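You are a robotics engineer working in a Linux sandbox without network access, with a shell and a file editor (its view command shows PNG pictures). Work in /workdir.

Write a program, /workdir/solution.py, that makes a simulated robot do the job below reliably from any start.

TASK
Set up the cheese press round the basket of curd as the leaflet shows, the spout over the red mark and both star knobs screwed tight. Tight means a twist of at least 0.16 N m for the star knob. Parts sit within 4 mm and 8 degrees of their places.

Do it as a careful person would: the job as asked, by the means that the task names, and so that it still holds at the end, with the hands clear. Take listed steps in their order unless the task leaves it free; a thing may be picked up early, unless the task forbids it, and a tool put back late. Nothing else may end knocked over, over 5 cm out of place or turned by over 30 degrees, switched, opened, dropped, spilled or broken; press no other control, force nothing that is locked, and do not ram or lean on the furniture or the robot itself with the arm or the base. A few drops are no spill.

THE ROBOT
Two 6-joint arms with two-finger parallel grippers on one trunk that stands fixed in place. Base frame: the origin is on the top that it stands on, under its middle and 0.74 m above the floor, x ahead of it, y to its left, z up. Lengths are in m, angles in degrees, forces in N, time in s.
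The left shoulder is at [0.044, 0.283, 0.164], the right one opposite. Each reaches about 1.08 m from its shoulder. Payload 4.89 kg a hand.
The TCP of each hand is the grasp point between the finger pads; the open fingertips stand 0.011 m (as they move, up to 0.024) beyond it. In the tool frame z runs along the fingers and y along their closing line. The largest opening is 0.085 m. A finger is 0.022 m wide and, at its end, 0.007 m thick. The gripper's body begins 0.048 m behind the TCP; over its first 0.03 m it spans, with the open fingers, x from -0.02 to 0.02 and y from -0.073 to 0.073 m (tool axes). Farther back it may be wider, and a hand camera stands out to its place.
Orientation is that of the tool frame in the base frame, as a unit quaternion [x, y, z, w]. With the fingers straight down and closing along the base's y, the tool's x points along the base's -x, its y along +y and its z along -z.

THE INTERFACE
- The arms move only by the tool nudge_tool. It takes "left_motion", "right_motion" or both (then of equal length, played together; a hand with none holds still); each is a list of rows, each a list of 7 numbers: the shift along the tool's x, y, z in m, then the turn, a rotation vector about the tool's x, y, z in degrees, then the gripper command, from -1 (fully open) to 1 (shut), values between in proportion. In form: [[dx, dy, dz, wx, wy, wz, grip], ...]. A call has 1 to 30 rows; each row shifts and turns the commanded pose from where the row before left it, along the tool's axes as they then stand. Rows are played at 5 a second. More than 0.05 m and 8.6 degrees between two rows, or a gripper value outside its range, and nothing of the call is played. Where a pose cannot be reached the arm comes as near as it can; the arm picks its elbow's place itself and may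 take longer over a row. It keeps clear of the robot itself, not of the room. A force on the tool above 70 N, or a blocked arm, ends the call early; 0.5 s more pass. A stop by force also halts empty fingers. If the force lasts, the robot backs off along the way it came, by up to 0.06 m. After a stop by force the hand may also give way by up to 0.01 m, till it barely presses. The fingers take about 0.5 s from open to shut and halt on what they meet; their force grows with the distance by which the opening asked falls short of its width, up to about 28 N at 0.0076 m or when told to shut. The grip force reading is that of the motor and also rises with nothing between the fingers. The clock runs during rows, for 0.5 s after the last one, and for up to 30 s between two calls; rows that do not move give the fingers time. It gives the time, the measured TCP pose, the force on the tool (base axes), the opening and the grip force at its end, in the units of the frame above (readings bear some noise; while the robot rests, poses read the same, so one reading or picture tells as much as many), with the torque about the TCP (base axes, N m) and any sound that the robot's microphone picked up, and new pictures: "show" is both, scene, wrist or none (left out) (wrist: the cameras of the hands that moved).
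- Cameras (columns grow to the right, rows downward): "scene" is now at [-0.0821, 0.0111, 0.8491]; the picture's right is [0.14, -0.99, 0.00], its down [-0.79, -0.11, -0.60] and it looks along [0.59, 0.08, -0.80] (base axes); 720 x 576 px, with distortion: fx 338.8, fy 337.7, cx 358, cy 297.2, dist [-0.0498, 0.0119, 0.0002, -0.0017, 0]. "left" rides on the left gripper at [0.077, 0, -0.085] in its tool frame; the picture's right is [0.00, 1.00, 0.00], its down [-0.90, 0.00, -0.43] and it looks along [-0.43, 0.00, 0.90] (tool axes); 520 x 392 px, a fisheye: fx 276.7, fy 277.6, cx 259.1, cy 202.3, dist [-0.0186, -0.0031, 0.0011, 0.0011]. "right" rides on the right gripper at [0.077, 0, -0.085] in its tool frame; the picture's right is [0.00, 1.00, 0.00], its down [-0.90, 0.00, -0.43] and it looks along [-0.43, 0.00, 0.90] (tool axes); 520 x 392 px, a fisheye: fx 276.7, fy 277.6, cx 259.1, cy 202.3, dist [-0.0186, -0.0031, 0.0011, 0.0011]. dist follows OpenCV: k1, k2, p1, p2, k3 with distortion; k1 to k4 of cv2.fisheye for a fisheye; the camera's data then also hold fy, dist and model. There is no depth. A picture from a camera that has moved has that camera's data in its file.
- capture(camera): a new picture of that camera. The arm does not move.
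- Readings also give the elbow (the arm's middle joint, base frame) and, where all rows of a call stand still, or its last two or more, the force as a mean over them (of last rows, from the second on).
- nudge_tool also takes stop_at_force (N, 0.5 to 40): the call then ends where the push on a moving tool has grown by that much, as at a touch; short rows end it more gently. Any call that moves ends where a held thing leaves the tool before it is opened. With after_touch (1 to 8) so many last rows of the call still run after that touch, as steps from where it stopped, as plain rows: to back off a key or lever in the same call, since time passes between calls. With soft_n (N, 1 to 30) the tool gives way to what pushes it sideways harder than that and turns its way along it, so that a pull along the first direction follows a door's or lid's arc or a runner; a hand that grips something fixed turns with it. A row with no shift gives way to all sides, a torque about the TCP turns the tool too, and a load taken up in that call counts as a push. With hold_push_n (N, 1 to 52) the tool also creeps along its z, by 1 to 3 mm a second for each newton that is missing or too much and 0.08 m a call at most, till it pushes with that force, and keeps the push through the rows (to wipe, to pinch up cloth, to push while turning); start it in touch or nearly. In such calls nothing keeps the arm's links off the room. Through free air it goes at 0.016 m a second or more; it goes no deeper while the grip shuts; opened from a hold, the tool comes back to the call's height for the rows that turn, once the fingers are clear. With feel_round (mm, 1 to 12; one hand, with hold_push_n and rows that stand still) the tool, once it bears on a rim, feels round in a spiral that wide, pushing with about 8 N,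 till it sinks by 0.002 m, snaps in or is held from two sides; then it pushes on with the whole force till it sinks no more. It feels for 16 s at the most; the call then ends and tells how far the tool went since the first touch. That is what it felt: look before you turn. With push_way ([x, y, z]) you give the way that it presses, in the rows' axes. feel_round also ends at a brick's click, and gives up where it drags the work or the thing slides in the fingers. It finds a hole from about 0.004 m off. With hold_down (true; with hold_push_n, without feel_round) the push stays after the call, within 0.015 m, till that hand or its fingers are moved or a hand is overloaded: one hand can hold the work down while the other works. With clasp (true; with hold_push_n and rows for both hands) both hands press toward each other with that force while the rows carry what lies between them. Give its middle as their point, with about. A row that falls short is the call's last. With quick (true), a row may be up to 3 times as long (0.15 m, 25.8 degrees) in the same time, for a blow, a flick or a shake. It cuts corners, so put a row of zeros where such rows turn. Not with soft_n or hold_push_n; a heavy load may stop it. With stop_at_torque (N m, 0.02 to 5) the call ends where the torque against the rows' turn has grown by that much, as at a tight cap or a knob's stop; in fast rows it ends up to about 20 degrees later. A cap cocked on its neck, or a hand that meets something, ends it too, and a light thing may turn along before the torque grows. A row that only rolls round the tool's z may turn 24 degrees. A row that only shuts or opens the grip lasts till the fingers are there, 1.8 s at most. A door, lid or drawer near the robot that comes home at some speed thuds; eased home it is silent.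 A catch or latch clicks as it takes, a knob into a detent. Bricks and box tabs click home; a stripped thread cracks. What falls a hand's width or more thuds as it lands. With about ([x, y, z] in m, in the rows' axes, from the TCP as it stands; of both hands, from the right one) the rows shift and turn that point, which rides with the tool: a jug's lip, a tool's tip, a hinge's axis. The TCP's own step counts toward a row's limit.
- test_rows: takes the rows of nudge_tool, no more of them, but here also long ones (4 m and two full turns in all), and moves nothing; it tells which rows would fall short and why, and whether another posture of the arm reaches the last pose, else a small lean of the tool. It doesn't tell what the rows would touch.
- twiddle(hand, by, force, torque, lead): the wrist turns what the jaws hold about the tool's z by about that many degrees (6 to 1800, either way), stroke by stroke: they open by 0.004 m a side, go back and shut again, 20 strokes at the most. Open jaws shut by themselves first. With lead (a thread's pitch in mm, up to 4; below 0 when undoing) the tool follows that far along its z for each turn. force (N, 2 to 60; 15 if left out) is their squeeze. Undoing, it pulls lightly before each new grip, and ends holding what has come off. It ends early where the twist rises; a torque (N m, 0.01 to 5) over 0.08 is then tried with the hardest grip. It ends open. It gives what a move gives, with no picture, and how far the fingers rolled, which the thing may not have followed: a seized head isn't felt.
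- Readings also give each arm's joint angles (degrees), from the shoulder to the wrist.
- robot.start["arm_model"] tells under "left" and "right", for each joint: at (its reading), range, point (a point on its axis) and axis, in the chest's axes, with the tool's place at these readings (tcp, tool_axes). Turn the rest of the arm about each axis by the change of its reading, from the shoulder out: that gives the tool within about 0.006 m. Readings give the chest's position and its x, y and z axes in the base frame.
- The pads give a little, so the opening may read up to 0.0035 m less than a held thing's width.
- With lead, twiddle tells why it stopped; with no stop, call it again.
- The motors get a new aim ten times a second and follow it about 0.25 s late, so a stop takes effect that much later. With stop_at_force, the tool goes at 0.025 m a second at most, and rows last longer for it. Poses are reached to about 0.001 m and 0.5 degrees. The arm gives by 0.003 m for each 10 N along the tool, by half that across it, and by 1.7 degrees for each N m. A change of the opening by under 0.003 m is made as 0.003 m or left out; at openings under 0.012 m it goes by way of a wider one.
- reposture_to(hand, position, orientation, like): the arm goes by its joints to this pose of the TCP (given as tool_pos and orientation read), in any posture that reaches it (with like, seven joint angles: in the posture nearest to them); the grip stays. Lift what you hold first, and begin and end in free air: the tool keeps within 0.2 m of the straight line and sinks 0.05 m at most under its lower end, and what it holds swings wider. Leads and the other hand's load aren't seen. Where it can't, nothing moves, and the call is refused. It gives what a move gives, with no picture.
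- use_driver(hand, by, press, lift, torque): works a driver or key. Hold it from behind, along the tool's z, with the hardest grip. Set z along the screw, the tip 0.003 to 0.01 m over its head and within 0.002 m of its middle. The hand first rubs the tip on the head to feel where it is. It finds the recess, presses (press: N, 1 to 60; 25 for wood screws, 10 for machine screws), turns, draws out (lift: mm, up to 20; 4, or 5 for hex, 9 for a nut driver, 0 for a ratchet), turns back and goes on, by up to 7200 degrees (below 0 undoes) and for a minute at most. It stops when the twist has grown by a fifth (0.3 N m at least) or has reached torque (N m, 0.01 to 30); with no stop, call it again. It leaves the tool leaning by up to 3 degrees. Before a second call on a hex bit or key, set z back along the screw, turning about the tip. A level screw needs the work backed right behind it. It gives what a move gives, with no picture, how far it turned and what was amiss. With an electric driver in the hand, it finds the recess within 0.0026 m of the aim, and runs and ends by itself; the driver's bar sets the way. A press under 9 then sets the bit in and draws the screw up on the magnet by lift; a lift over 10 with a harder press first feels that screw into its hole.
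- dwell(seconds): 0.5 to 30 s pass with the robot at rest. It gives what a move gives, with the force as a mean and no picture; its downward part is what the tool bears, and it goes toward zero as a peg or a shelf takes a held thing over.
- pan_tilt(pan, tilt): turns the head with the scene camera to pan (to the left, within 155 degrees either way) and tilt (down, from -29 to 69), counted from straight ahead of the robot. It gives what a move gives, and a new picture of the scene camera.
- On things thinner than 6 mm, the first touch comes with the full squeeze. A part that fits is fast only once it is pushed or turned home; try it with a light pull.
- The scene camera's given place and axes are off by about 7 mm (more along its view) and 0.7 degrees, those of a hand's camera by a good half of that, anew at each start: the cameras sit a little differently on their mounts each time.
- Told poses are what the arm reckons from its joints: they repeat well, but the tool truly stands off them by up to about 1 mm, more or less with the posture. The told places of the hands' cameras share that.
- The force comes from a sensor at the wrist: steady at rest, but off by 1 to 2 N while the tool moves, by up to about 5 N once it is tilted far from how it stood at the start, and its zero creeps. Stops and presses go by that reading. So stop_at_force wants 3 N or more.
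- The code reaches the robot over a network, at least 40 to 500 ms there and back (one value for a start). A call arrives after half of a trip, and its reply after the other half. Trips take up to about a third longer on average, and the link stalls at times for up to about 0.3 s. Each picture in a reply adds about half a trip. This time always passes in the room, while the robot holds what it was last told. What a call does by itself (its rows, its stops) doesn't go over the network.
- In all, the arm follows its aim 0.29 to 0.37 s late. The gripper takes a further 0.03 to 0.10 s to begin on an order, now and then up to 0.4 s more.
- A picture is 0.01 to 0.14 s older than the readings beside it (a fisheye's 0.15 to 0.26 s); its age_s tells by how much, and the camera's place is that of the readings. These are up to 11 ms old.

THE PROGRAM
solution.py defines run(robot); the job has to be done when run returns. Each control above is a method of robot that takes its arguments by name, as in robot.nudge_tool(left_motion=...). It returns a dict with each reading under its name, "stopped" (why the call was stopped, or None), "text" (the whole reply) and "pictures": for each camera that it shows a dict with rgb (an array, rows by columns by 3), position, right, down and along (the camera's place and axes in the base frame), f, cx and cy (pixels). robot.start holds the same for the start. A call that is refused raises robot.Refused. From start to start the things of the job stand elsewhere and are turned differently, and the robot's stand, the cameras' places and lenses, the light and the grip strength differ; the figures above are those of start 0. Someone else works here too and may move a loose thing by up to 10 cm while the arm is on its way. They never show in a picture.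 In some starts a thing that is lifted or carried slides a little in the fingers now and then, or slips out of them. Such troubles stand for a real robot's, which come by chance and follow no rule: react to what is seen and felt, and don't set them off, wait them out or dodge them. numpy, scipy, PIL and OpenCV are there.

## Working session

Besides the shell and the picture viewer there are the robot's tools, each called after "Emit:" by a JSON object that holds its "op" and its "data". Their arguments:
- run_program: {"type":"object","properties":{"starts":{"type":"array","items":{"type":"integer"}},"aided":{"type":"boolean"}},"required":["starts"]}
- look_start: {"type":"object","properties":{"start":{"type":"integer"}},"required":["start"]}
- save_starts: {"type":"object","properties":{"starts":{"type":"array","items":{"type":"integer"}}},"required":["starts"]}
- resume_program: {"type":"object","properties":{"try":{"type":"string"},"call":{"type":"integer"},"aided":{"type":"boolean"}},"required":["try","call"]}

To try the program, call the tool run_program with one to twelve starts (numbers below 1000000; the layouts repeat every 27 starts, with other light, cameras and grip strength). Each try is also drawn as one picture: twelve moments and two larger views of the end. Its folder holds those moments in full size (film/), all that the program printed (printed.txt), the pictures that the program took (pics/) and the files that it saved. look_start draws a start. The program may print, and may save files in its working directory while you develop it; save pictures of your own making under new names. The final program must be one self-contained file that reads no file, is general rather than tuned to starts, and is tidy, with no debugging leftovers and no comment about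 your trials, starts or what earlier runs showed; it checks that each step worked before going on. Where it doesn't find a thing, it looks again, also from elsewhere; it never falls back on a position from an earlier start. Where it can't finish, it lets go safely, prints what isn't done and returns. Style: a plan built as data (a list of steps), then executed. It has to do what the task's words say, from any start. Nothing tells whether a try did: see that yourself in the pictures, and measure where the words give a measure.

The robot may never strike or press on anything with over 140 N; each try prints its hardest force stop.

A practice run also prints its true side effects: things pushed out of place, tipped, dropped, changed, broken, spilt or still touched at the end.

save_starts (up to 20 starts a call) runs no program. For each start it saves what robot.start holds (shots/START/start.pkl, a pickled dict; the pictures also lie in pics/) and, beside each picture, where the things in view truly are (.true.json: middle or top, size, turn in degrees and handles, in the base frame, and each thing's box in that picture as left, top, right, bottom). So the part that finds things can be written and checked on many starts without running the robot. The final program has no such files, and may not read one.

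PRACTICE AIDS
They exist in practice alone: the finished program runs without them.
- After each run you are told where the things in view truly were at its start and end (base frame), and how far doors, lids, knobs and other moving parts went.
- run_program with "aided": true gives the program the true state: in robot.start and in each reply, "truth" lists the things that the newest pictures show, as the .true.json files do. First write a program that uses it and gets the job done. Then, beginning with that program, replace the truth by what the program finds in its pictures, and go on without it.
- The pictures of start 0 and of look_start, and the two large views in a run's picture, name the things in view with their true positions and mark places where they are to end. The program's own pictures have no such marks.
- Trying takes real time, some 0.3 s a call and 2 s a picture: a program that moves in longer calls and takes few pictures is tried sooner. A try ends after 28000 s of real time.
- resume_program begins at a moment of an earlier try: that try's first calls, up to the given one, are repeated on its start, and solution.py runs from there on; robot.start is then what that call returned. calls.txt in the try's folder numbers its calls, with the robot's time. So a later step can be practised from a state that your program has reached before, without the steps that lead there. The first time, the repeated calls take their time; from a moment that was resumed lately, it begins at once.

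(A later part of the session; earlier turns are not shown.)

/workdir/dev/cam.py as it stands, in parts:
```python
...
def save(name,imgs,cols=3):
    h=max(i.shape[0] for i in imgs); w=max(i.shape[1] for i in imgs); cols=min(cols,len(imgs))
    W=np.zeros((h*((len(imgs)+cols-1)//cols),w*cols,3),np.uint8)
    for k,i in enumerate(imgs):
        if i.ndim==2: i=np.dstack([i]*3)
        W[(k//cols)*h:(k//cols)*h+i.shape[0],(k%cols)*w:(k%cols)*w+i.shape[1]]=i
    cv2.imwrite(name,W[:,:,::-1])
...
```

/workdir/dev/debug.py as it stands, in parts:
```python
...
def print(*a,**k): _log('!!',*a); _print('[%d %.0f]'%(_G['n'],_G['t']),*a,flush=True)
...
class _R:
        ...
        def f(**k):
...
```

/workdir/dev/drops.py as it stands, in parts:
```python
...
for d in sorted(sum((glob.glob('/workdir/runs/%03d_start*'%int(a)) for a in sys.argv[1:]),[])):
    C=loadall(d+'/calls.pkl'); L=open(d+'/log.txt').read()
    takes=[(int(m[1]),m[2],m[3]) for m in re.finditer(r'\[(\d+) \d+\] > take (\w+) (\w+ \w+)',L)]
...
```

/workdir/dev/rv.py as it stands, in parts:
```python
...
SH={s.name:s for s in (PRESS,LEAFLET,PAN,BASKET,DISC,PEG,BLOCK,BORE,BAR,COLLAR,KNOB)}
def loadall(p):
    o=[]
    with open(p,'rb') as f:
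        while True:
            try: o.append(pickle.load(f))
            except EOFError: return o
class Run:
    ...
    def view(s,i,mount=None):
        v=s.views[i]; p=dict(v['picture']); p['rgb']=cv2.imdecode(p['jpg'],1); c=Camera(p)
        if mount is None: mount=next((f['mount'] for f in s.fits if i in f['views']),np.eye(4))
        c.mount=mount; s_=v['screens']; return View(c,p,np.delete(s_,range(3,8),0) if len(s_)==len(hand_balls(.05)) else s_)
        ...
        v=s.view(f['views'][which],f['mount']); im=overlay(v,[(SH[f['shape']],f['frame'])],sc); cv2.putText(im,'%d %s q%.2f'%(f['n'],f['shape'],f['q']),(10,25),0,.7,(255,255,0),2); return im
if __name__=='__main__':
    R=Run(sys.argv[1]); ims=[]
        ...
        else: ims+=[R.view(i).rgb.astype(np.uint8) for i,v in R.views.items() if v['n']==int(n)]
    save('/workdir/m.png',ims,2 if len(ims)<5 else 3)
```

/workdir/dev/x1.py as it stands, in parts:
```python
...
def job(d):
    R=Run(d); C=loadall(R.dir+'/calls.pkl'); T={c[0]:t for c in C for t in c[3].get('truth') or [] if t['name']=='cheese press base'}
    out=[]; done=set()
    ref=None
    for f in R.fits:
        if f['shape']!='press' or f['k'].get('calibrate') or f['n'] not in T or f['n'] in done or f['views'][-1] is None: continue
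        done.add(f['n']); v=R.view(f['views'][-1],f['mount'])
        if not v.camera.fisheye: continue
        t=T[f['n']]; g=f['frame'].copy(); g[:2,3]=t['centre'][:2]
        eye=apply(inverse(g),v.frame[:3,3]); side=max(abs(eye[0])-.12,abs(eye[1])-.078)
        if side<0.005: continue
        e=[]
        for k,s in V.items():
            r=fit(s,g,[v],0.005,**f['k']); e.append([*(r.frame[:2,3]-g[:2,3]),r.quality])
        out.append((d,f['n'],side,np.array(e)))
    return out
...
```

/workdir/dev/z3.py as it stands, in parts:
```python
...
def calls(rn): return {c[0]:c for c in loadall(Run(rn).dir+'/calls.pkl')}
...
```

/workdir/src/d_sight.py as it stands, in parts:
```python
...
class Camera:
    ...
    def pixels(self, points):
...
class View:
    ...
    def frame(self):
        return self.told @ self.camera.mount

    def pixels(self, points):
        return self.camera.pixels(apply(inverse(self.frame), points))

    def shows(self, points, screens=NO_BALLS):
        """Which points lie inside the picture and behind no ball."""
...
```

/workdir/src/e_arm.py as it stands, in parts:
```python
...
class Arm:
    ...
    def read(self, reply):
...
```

Emit:
{"op": "run_program", "data": {"starts": [55,56,57,58,59,60,61,63], "aided": true}}

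```text
start 55: the program ran to its end; ended at 330 s after 184 calls; force stops 0; side effects: press basket was dropped, not set down; press disc was dropped, not set down; press bar was dropped, not set down; press pan was dropped, not set down; picture: runs/024_start55/film.png
truly, at the start (base frame, m): cheese press base middle [0.415, -0.006, 0.096], turned 36.0 degrees; whey pan middle [0.206, -0.283, 0.027], turned 124.0 degrees; curd basket middle [0.108, -0.168, 0.061], turned 34.0 degrees; pressing disc middle [0.642, 0.119, 0.039], turned 41.0 degrees; pressing block middle [0.576, 0.194, 0.041], turned 41.0 degrees; cross bar middle [0.684, 0.268, 0.034], turned 131.0 degrees; thrust collar middle [0.236, -0.142, 0.025], turned 34.0 degrees; thrust collar middle [0.196, -0.084, 0.025], turned 34.0 degrees; star knob middle [0.497, 0.238, 0.028], turned 41.0 degrees; star knob middle [0.55, 0.284, 0.028], turned 41.0 degrees; cheese press right board middle [0.627, 0.219, 0.012], turned 41.0 degrees; cheese press leaflet middle [0.213, 0.244, 0.133], turned 46.0 degrees
truly, at the end (base frame, m): cheese press base middle [0.415, -0.006, 0.096], turned 36.0 degrees; whey pan middle [0.442, -0.169, 0.023], turned 54.0 degrees; curd basket middle [0.269, -0.07, 0.058], turned 37.0 degrees; pressing disc middle [0.46, -0.05, 0.059], turned -5.0 degrees; pressing block middle [0.444, 0.288, 0.028], turned 66.0 degrees; cross bar middle [0.526, 0.096, 0.01], turned 135.0 degrees; thrust collar middle [0.437, -0.007, 0.036], turned 24.0 degrees; thrust collar middle [0.071, 0.06, 0.012], turned 20.0 degrees; star knob middle [0.387, 0.025, 0.044], turned 174.0 degrees; star knob middle [0.523, 0.278, 0.032], turned 74.0 degrees; cheese press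 leaflet middle [0.213, 0.244, 0.133], turned 46.0 degrees
[184 330] real 386 cpu 11

start 56: the program ran to its end; ended at 381 s after 184 calls; force stops 0; side effects: press pan was dropped, not set down; press basket was dropped, not set down; press disc was dropped, not set down; press bar was dropped, not set down; picture: runs/024_start56/film.png
truly, at the start (base frame, m): cheese press base middle [0.379, 0.037, 0.096], turned 50.0 degrees; whey pan middle [0.202, -0.234, 0.027], turned 143.0 degrees; curd basket middle [0.073, -0.156, 0.061], turned 53.0 degrees; pressing disc middle [0.582, 0.154, 0.039], turned 42.0 degrees; pressing block middle [0.515, 0.228, 0.041], turned 42.0 degrees; cross bar middle [0.622, 0.304, 0.034], turned 132.0 degrees; thrust collar middle [0.185, -0.09, 0.025], turned 53.0 degrees; thrust collar middle [0.129, -0.048, 0.025], turned 53.0 degrees; star knob middle [0.436, 0.271, 0.028], turned 42.0 degrees; star knob middle [0.488, 0.318, 0.028], turned 42.0 degrees; cheese press leaflet middle [0.155, 0.244, 0.133], turned 49.0 degrees; cheese press right board middle [0.566, 0.254, 0.012], turned 42.0 degrees
truly, at the end (base frame, m): cheese press base middle [0.379, 0.037, 0.096], turned 50.0 degrees; whey pan middle [0.22, -0.212, 0.027], turned 133.0 degrees; curd basket middle [0.319, 0.08, 0.076], turned 9.0 degrees; pressing disc middle [0.517, 0.132, 0.039], turned 16.0 degrees; pressing block middle [0.514, 0.227, 0.041], turned 54.0 degrees; cross bar middle [0.619, 0.275, 0.034], turned 101.0 degrees; thrust collar middle [0.185, -0.091, 0.025], turned -11.0 degrees; thrust collar middle [0.259, -0.062, 0.012], turned 46.0 degrees; star knob middle [0.436, 0.272, 0.028], turned 42.0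 degrees; star knob middle [0.476, 0.205, 0.028], turned 121.0 degrees
[184 381] real 439 cpu 11

start 57: the program ran to its end; ended at 327 s after 184 calls; force stops 0; side effects: press pan was dropped, not set down; press basket was dropped, not set down; press disc was dropped, not set down; picture: runs/024_start57/film.png
truly, at the start (base frame, m): cheese press base middle [0.342, 0.04, 0.096], turned 45.0 degrees; whey pan middle [0.191, -0.253, 0.027], turned 130.0 degrees; curd basket middle [0.084, -0.148, 0.061], turned 40.0 degrees; pressing disc middle [0.581, 0.149, 0.039], turned 50.0 degrees; pressing block middle [0.505, 0.214, 0.041], turned 50.0 degrees; cross bar middle [0.601, 0.303, 0.034], turned 140.0 degrees; thrust collar middle [0.208, -0.109, 0.025], turned 40.0 degrees; thrust collar middle [0.163, -0.056, 0.025], turned 40.0 degrees; star knob middle [0.421, 0.246, 0.028], turned 50.0 degrees; star knob middle [0.467, 0.299, 0.028], turned 50.0 degrees; cheese press leaflet middle [0.172, 0.257, 0.133], turned 48.0 degrees; cheese press right board middle [0.553, 0.246, 0.012], turned 50.0 degrees
truly, at the end (base frame, m): cheese press base middle [0.342, 0.04, 0.096], turned 45.0 degrees; whey pan middle [0.258, -0.13, 0.033], turned 60.0 degrees; curd basket middle [0.06, -0.089, 0.061], turned 35.0 degrees; pressing disc middle [0.584, 0.152, 0.039], turned 47.0 degrees; pressing block middle [0.476, 0.174, 0.036], turned 127.0 degrees; cross bar middle [0.594, 0.292, 0.034], turned 143.0 degrees; thrust collar middle [0.319, -0.021, 0.04], turned -35.0 degrees; thrust collar middle [0.162, -0.056, 0.025], turned 44.0 degrees; star knob middle [0.425, 0.223, 0.028], turned 166.0 degrees; star knob middle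 [0.467, 0.226, 0.028], turned 136.0 degrees; cheese press leaflet middle [0.172, 0.257, 0.133], turned 48.0 degrees
[184 327] real 384 cpu 11

start 58: the program ran to its end; ended at 317 s after 165 calls; force stops 0; side effects: press bar on the floor; press disc was dropped, not set down; press basket was dropped, not set down; press pan was dropped, not set down; press bar was dropped, not set down; picture: runs/024_start58/film.png
truly, at the start (base frame, m): cheese press base middle [0.423, -0.005, 0.096], turned 47.0 degrees; whey pan middle [0.208, -0.28, 0.027], turned 129.0 degrees; curd basket middle [0.102, -0.173, 0.061], turned 39.0 degrees; pressing disc middle [0.639, 0.135, 0.039], turned 47.0 degrees; pressing block middle [0.566, 0.203, 0.041], turned 47.0 degrees; cross bar middle [0.665, 0.288, 0.034], turned 137.0 degrees; thrust collar middle [0.227, -0.136, 0.025], turned 39.0 degrees; thrust collar middle [0.183, -0.082, 0.025], turned 39.0 degrees; star knob middle [0.483, 0.239, 0.028], turned 47.0 degrees; star knob middle [0.531, 0.29, 0.028], turned 47.0 degrees; cheese press right board middle [0.614, 0.233, 0.012], turned 47.0 degrees; cheese press leaflet middle [0.19, 0.213, 0.133], turned 48.0 degrees
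truly, at the end (base frame, m): cheese press base middle [0.423, -0.005, 0.096], turned 47.0 degrees; whey pan middle [0.301, -0.212, 0.027], turned 97.0 degrees; curd basket middle [0.229, 0.038, 0.045], turned 47.0 degrees; pressing disc middle [0.591, 0.116, 0.039], turned 38.0 degrees; pressing block middle [0.569, 0.204, 0.041], turned 46.0 degrees; cross bar middle [0.702, -0.143, -0.73], turned 32.0 degrees; thrust collar middle [0.442, 0.026, 0.036], turned 19.0 degrees; thrust collar middle [0.183, -0.083, 0.025], turned 45.0 degrees; star knob middle [0.513, 0.242, 0.028], turned 47.0 degrees; star knob middle [0.578, 0.298, 0.032], turned -169.0 degrees
[165 317] real 364 cpu 11

start 59: the program ran to its end; ended at 329 s after 184 calls; force stops 0; side effects: press basket was dropped, not set down; press pan was dropped, not set down; press disc was dropped, not set down; picture: runs/024_start59/film.png
truly, at the start (base frame, m): cheese press base middle [0.392, 0.026, 0.096], turned 57.0 degrees; whey pan middle [0.214, -0.289, 0.027], turned 127.0 degrees; curd basket middle [0.111, -0.179, 0.061], turned 37.0 degrees; pressing disc middle [0.653, 0.112, 0.039], turned 50.0 degrees; pressing block middle [0.576, 0.176, 0.041], turned 50.0 degrees; cross bar middle [0.67, 0.266, 0.034], turned 140.0 degrees; thrust collar middle [0.237, -0.146, 0.025], turned 37.0 degrees; thrust collar middle [0.195, -0.091, 0.025], turned 37.0 degrees; star knob middle [0.491, 0.207, 0.028], turned 50.0 degrees; star knob middle [0.536, 0.261, 0.028], turned 50.0 degrees; cheese press right board middle [0.623, 0.209, 0.012], turned 50.0 degrees; cheese press leaflet middle [0.205, 0.231, 0.133], turned 47.0 degrees
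truly, at the end (base frame, m): cheese press base middle [0.392, 0.026, 0.096], turned 57.0 degrees; whey pan middle [0.344, -0.179, 0.029], turned 85.0 degrees; curd basket middle [0.125, -0.151, 0.061], turned -80.0 degrees; pressing disc middle [0.654, 0.114, 0.039], turned 49.0 degrees; pressing block middle [0.5, 0.227, 0.036], turned 171.0 degrees; cross bar middle [0.678, 0.28, 0.034], turned 139.0 degrees; thrust collar middle [0.342, -0.155, 0.009], turned -94.0 degrees; thrust collar middle [0.196, -0.09, 0.025], turned 40.0 degrees; star knob middle [0.515, 0.513, 0.017], turned 78.0 degrees; star knob middle [0.628, 0.213, 0.028], turned -72.0 degrees
[184 329] real 386 cpu 11

start 60: the program ran to its end; ended at 323 s after 184 calls; force stops 0; side effects: press pan was dropped, not set down; press basket was dropped, not set down; press disc was dropped, not set down; picture: runs/024_start60/film.png
truly, at the start (base frame, m): cheese press base middle [0.379, 0.035, 0.096], turned 40.0 degrees; whey pan middle [0.228, -0.254, 0.027], turned 137.0 degrees; curd basket middle [0.107, -0.164, 0.061], turned 47.0 degrees; pressing disc middle [0.606, 0.117, 0.039], turned 45.0 degrees; pressing block middle [0.535, 0.187, 0.041], turned 45.0 degrees; cross bar middle [0.638, 0.269, 0.034], turned 135.0 degrees; thrust collar middle [0.225, -0.11, 0.025], turned 47.0 degrees; thrust collar middle [0.174, -0.062, 0.025], turned 47.0 degrees; star knob middle [0.454, 0.226, 0.028], turned 45.0 degrees; star knob middle [0.503, 0.275, 0.028], turned 45.0 degrees; cheese press right board middle [0.585, 0.216, 0.012], turned 45.0 degrees; cheese press leaflet middle [0.214, 0.234, 0.133], turned 46.0 degrees
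truly, at the end (base frame, m): cheese press base middle [0.379, 0.035, 0.096], turned 40.0 degrees; whey pan middle [0.279, -0.183, 0.027], turned 104.0 degrees; curd basket middle [0.233, 0.074, 0.045], turned -140.0 degrees; pressing disc middle [0.604, 0.115, 0.039], turned 41.0 degrees; pressing block middle [0.379, 0.035, 0.052], turned 57.0 degrees; cross bar middle [0.366, 0.205, 0.032], turned -150.0 degrees; thrust collar middle [0.225, -0.111, 0.025], turned 52.0 degrees; thrust collar middle [0.195, -0.048, 0.028], turned 121.0 degrees; star knob middle [0.352, 0.232, 0.016], turned -102.0 degrees; star knob middle [0.43, 0.292, 0.014], turned 51.0 degrees
[184 323] real 387 cpu 11

start 61: the program ran to its end; ended at 327 s after 169 calls; force stops 0; side effects: press basket was dropped, not set down; press bar was dropped, not set down; press pan was dropped, not set down; press disc was dropped, not set down; picture: runs/024_start61/film.png
truly, at the start (base frame, m): cheese press base middle [0.333, 0.012, 0.096], turned 27.0 degrees; whey pan middle [0.188, -0.29, 0.027], turned 139.0 degrees; curd basket middle [0.064, -0.171, 0.061], turned 49.0 degrees; pressing disc middle [0.6, 0.09, 0.039], turned 41.0 degrees; pressing block middle [0.534, 0.165, 0.041], turned 41.0 degrees; cross bar middle [0.642, 0.24, 0.034], turned 131.0 degrees; thrust collar middle [0.182, -0.146, 0.025], turned 49.0 degrees; thrust collar middle [0.129, -0.1, 0.025], turned 49.0 degrees; star knob middle [0.456, 0.209, 0.028], turned 41.0 degrees; star knob middle [0.508, 0.255, 0.028], turned 41.0 degrees; cheese press right board middle [0.586, 0.19, 0.012], turned 41.0 degrees; cheese press leaflet middle [0.165, 0.223, 0.133], turned 45.0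 degrees
truly, at the end (base frame, m): cheese press base middle [0.334, 0.012, 0.096], turned 27.0 degrees; whey pan middle [0.309, -0.118, 0.036], turned 72.0 degrees; curd basket middle [0.141, 0.035, 0.046], turned -45.0 degrees; pressing disc middle [0.468, 0.093, 0.024], turned 32.0 degrees; pressing block middle [0.536, 0.197, 0.041], turned 38.0 degrees; cross bar middle [0.479, 0.149, 0.036], turned 176.0 degrees; thrust collar middle [0.213, -0.112, 0.025], turned 45.0 degrees; thrust collar middle [0.325, 0.064, 0.038], turned -156.0 degrees; star knob middle [0.37, 0.203, 0.016], turned 34.0 degrees; star knob middle [0.643, 0.168, 0.033], turned 74.0 degrees
[169 326] real 385 cpu 11

start 63: the program ran to its end; ended at 291 s after 153 calls; force stops 0; side effects: press pan was dropped, not set down; press basket was dropped, not set down; press bar was dropped, not set down; press disc was dropped, not set down; picture: runs/024_start63/film.png
truly, at the start (base frame, m): cheese press base middle [0.343, -0.009, 0.096], turned 47.0 degrees; whey pan middle [0.204, -0.301, 0.027], turned 134.0 degrees; curd basket middle [0.108, -0.122, 0.061], turned 34.0 degrees; pressing disc middle [0.583, 0.08, 0.039], turned 48.0 degrees; pressing block middle [0.508, 0.147, 0.041], turned 48.0 degrees; cross bar middle [0.606, 0.234, 0.034], turned 138.0 degrees; thrust collar middle [0.211, -0.156, 0.025], turned 44.0 degrees; thrust collar middle [0.164, -0.105, 0.025], turned 44.0 degrees; star knob middle [0.425, 0.181, 0.028], turned 48.0 degrees; star knob middle [0.471, 0.233, 0.028], turned 48.0 degrees; cheese press right board middle [0.556, 0.178, 0.012], turned 48.0 degrees; folded green t-shirt middle [0.868, 0.431, 0.052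], turned 45.0 degrees
truly, at the end (base frame, m): cheese press base middle [0.343, -0.009, 0.096], turned 47.0 degrees; whey pan middle [0.252, -0.258, 0.027], turned 133.0 degrees; curd basket middle [0.196, 0.016, 0.045], turned 54.0 degrees; pressing disc middle [0.36, -0.001, 0.05], turned 32.0 degrees; pressing block middle [0.5, 0.121, 0.041], turned 48.0 degrees; cross bar middle [0.545, 0.16, 0.026], turned 164.0 degrees; thrust collar middle [0.256, -0.113, 0.025], turned 127.0 degrees; thrust collar middle [0.164, -0.105, 0.025], turned 44.0 degrees; star knob middle [0.404, 0.126, 0.015], turned 117.0 degrees; star knob middle [0.448, 0.247, 0.033], turned -11.0 degrees
[153 291] real 348 cpu 14
```

```bash
cd /workdir/dev; cat > x2.py <<'E'
exec(open('rv.py').read().split("if __name__")[0])
import re,collections
rows=collections.defaultdict(list)
for d in sorted(glob.glob('/workdir/runs/024_start*')):
    C=loadall(d+'/calls.pkl'); L=open(d+'/log.txt').read(); seen=[]
    for m in re.finditer(r'\[(\d+) \d+\] DROP (\w+ \w+) (\d+) (\d+) \(([^)]*)\) \(([^)]*)\)',L):
        n,part=int(m[1]),m[2]; p0=np.array(m[5].split(',')[:3],float); p1=np.array(m[6].split(',')[:3],float)
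        bef=[t['centre'] for c in C if c[0]<=n for t in c[3].get('truth') or [] if t['name']==part and np.linalg.norm(np.subtract(t['centre'],p0)[:2])>.03][-3:] if part in('thrust collar','star knob') else []
        a=next((t for c in C if c[0]>n for t in c[3].get('truth') or [] if t['name']==part and not any(np.linalg.norm(np.subtract(t['centre'],o))<.006 for o in bef)),None)
        rows[part].append('%s:%d k%s h%.2f off%.2f→'%(d[-2:],n,m[3],p1[2],np.hypot(*(p1-p0)[:2]))+(('%.2f t%s z%.0f'%(np.hypot(*(a['centre'][:2]-p0[:2])),a['tilt'],1000*a['centre'][2])) if a else '?'))
for k,v in rows.items(): print(k,' | '.join(v))
E
python3 x2.py
```

```text
star knob 55:30 k3 h0.20 off0.02→0.03 t90 z33 | 55:48 k16 h0.29 off0.27→0.24 t90 z44 | 56:30 k17 h0.28 off0.12→0.11 t0 z28 | 56:48 k2 h0.18 off0.00→0.00 t0 z28 | 57:30 k14 h0.28 off0.08→0.08 t0 z28 | 57:48 k9 h0.29 off0.09→0.02 t180 z28 | 58:30 k7 h0.27 off0.04→0.05 t166 z32 | 59:30 k12 h0.27 off0.06→0.10 t180 z28 | 59:48 k12 h0.28 off0.07→0.28 t88 z21 | 60:30 k7 h0.27 off0.02→0.07 t9 z14 | 60:48 k13 h0.29 off0.18→0.17 t0 z39 | 61:30 k9 h0.27 off0.04→0.16 t162 z33 | 61:48 k10 h0.29 off0.12→0.10 t66 z16 | 63:32 k8 h0.27 off0.03→0.02 t90 z33 | 63:50 k11 h0.28 off0.07→0.06 t3 z15
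thrust collar 55:66 k16 h0.28 off0.25→0.24 t0 z36 | 55:84 k11 h0.26 off0.14→0.19 t90 z13 | 56:66 k6 h0.27 off0.02→0.00 t0 z25 | 56:84 k14 h0.26 off0.12→0.13 t90 z12 | 57:66 k13 h0.29 off0.20→0.14 t180 z40 | 57:84 k5 h0.26 off0.01→0.00 t0 z25 | 58:54 k17 h0.28 off0.28→0.27 t0 z36 | 58:72 k5 h0.26 off0.02→0.00 t0 z25 | 59:66 k3 h0.20 off0.00→0.10 t0 z9 | 59:84 k2 h0.17 off0.00→0.00 t0 z25 | 60:66 k3 h0.20 off0.00→0.00 t0 z25 | 60:84 k2 h0.17 off0.00→0.03 t90 z28 | 61:66 k8 h0.28 off0.06→0.05 t0 z25 | 61:84 k15 h0.27 off0.07→0.25 t10 z38 | 63:68 k6 h0.27 off0.03→0.06 t55 z25
cross bar 55:102 k12 h0.29 off0.22→0.23 t0 z10 | 56:102 k7 h0.28 off0.09→0.03 t0 z34 | 57:102 k5 h0.24 off0.06→0.01 t0 z34 | 58:90 k17 h0.27 off0.34→0.46 t99 z-675 | 59:102 k2 h0.18 off0.03→0.02 t0 z34 | 60:102 k15 h0.28 off0.28→0.28 t128 z54 | 61:102 k11 h0.30 off0.22→0.19 t90 z36 | 63:86 k10 h0.30 off0.13→0.10 t0 z26
pressing block 55:120 k9 h0.30 off0.17→0.16 t112 z28 | 56:120 k3 h0.23 off0.00→0.00 t0 z41 | 57:120 k8 h0.30 off0.15→0.05 t89 z36 | 59:120 k4 h0.27 off0.01→0.07 t90 z36 | 60:120 k10 h0.29 off0.22→0.22 t0 z52
pressing disc 55:138 k13 h0.28 off0.26→0.27 t14 z63 | 56:138 k8 h0.29 off0.11→0.07 t0 z39 | 57:138 k3 h0.21 off0.00→0.00 t0 z39 | 58:119 k7 h0.29 off0.07→0.05 t0 z39 | 59:138 k3 h0.23 off0.00→0.00 t0 z39 | 60:138 k4 h0.23 off0.00→0.00 t0 z39 | 61:123 k11 h0.29 off0.16→0.13 t153 z24 | 63:107 k16 h0.28 off0.25→0.24 t0 z50
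curd basket 55:156 k11 h0.33 off0.19→0.19 t90 z58 | 56:156 k15 h0.32 off0.35→0.34 t0 z76 | 57:156 k5 h0.28 off0.06→0.06 t0 z61 | 58:137 k14 h0.33 off0.27→0.25 t90 z45 | 59:156 k8 h0.31 off0.11→0.03 t90 z61 | 60:156 k15 h0.33 off0.29→0.29 t94 z48 | 61:141 k10 h0.32 off0.19→0.22 t89 z46 | 63:125 k9 h0.31 off0.14→0.16 t0 z45
whey pan 55:174 k15 h0.29 off0.28→0.28 t16 z23 | 56:174 k7 h0.28 off0.10→0.04 t0 z27 | 57:174 k12 h0.30 off0.21→0.16 t7 z33 | 58:155 k11 h0.29 off0.19→0.13 t0 z27 | 59:174 k10 h0.30 off0.25→0.19 t2 z29 | 60:174 k10 h0.30 off0.16→0.10 t0 z27 | 61:159 k16 h0.27 off0.27→0.23 t13 z36 | 63:143 k4 h0.21 off0.13→0.08 t0 z27
```

```bash
cd /workdir/dev; cat > x3.py <<'E'
exec(open('rv.py').read().split("if __name__")[0])
def cases():
    out=[]
    for d in sorted(glob.glob('/workdir/runs/024_start*')):
        R=Run('24.'+d.split('start')[-1]); C={c[0]:c for c in loadall(d+'/calls.pkl')}
        mount=[f['mount'] for f in R.fits if f['shape']=='star knob'][0]
        for i,v in R.views.items():
            if v['picture'].get('model')!='fisheye' or v['n'] not in C: continue
            for t in C[v['n']][3].get('truth') or []:
                if t['name'] in SH and t['tilt']>5: out.append((R,i,mount,t,v['n']))
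    return out
if __name__=='__main__':
    best={}
    for R,i,m,t,n in cases():
        v=R.view(i,m); p=np.array([t['centre']])
        if not v.shows(p)[0]: continue
        key=(R.dir[-2:],t['name'],t['tilt']//4,tuple(np.round(p[0]/.03))); dist=np.linalg.norm(v.frame[:3,3]-p[0])
        if key not in best or dist<best[key][0]: best[key]=(dist,v,t,n)
    ims=[]
    for key,(dist,v,t,n) in sorted(best.items(),key=lambda k:(k[0][1],k[0][2])):
        c=v.pixels(np.array([t['centre']]))[0].astype(int); r=int(max(t['size'])*.9*277/dist)+6
        im=cv2.resize(np.pad(v.rgb.astype(np.uint8),((r,r),(r,r),(0,0)))[c[1]:c[1]+2*r,c[0]:c[0]+2*r],(200,200),interpolation=cv2.INTER_CUBIC)
        cv2.putText(im,'%s:%d t%d z%d'%(key[0],n,t['tilt'],t['centre'][2]*1000),(3,14),0,.45,(255,255,0),1); ims.append(im)
    print(len(ims)); save('/workdir/m.png',ims,9)
E
python3 x3.py
```

```text
36
```

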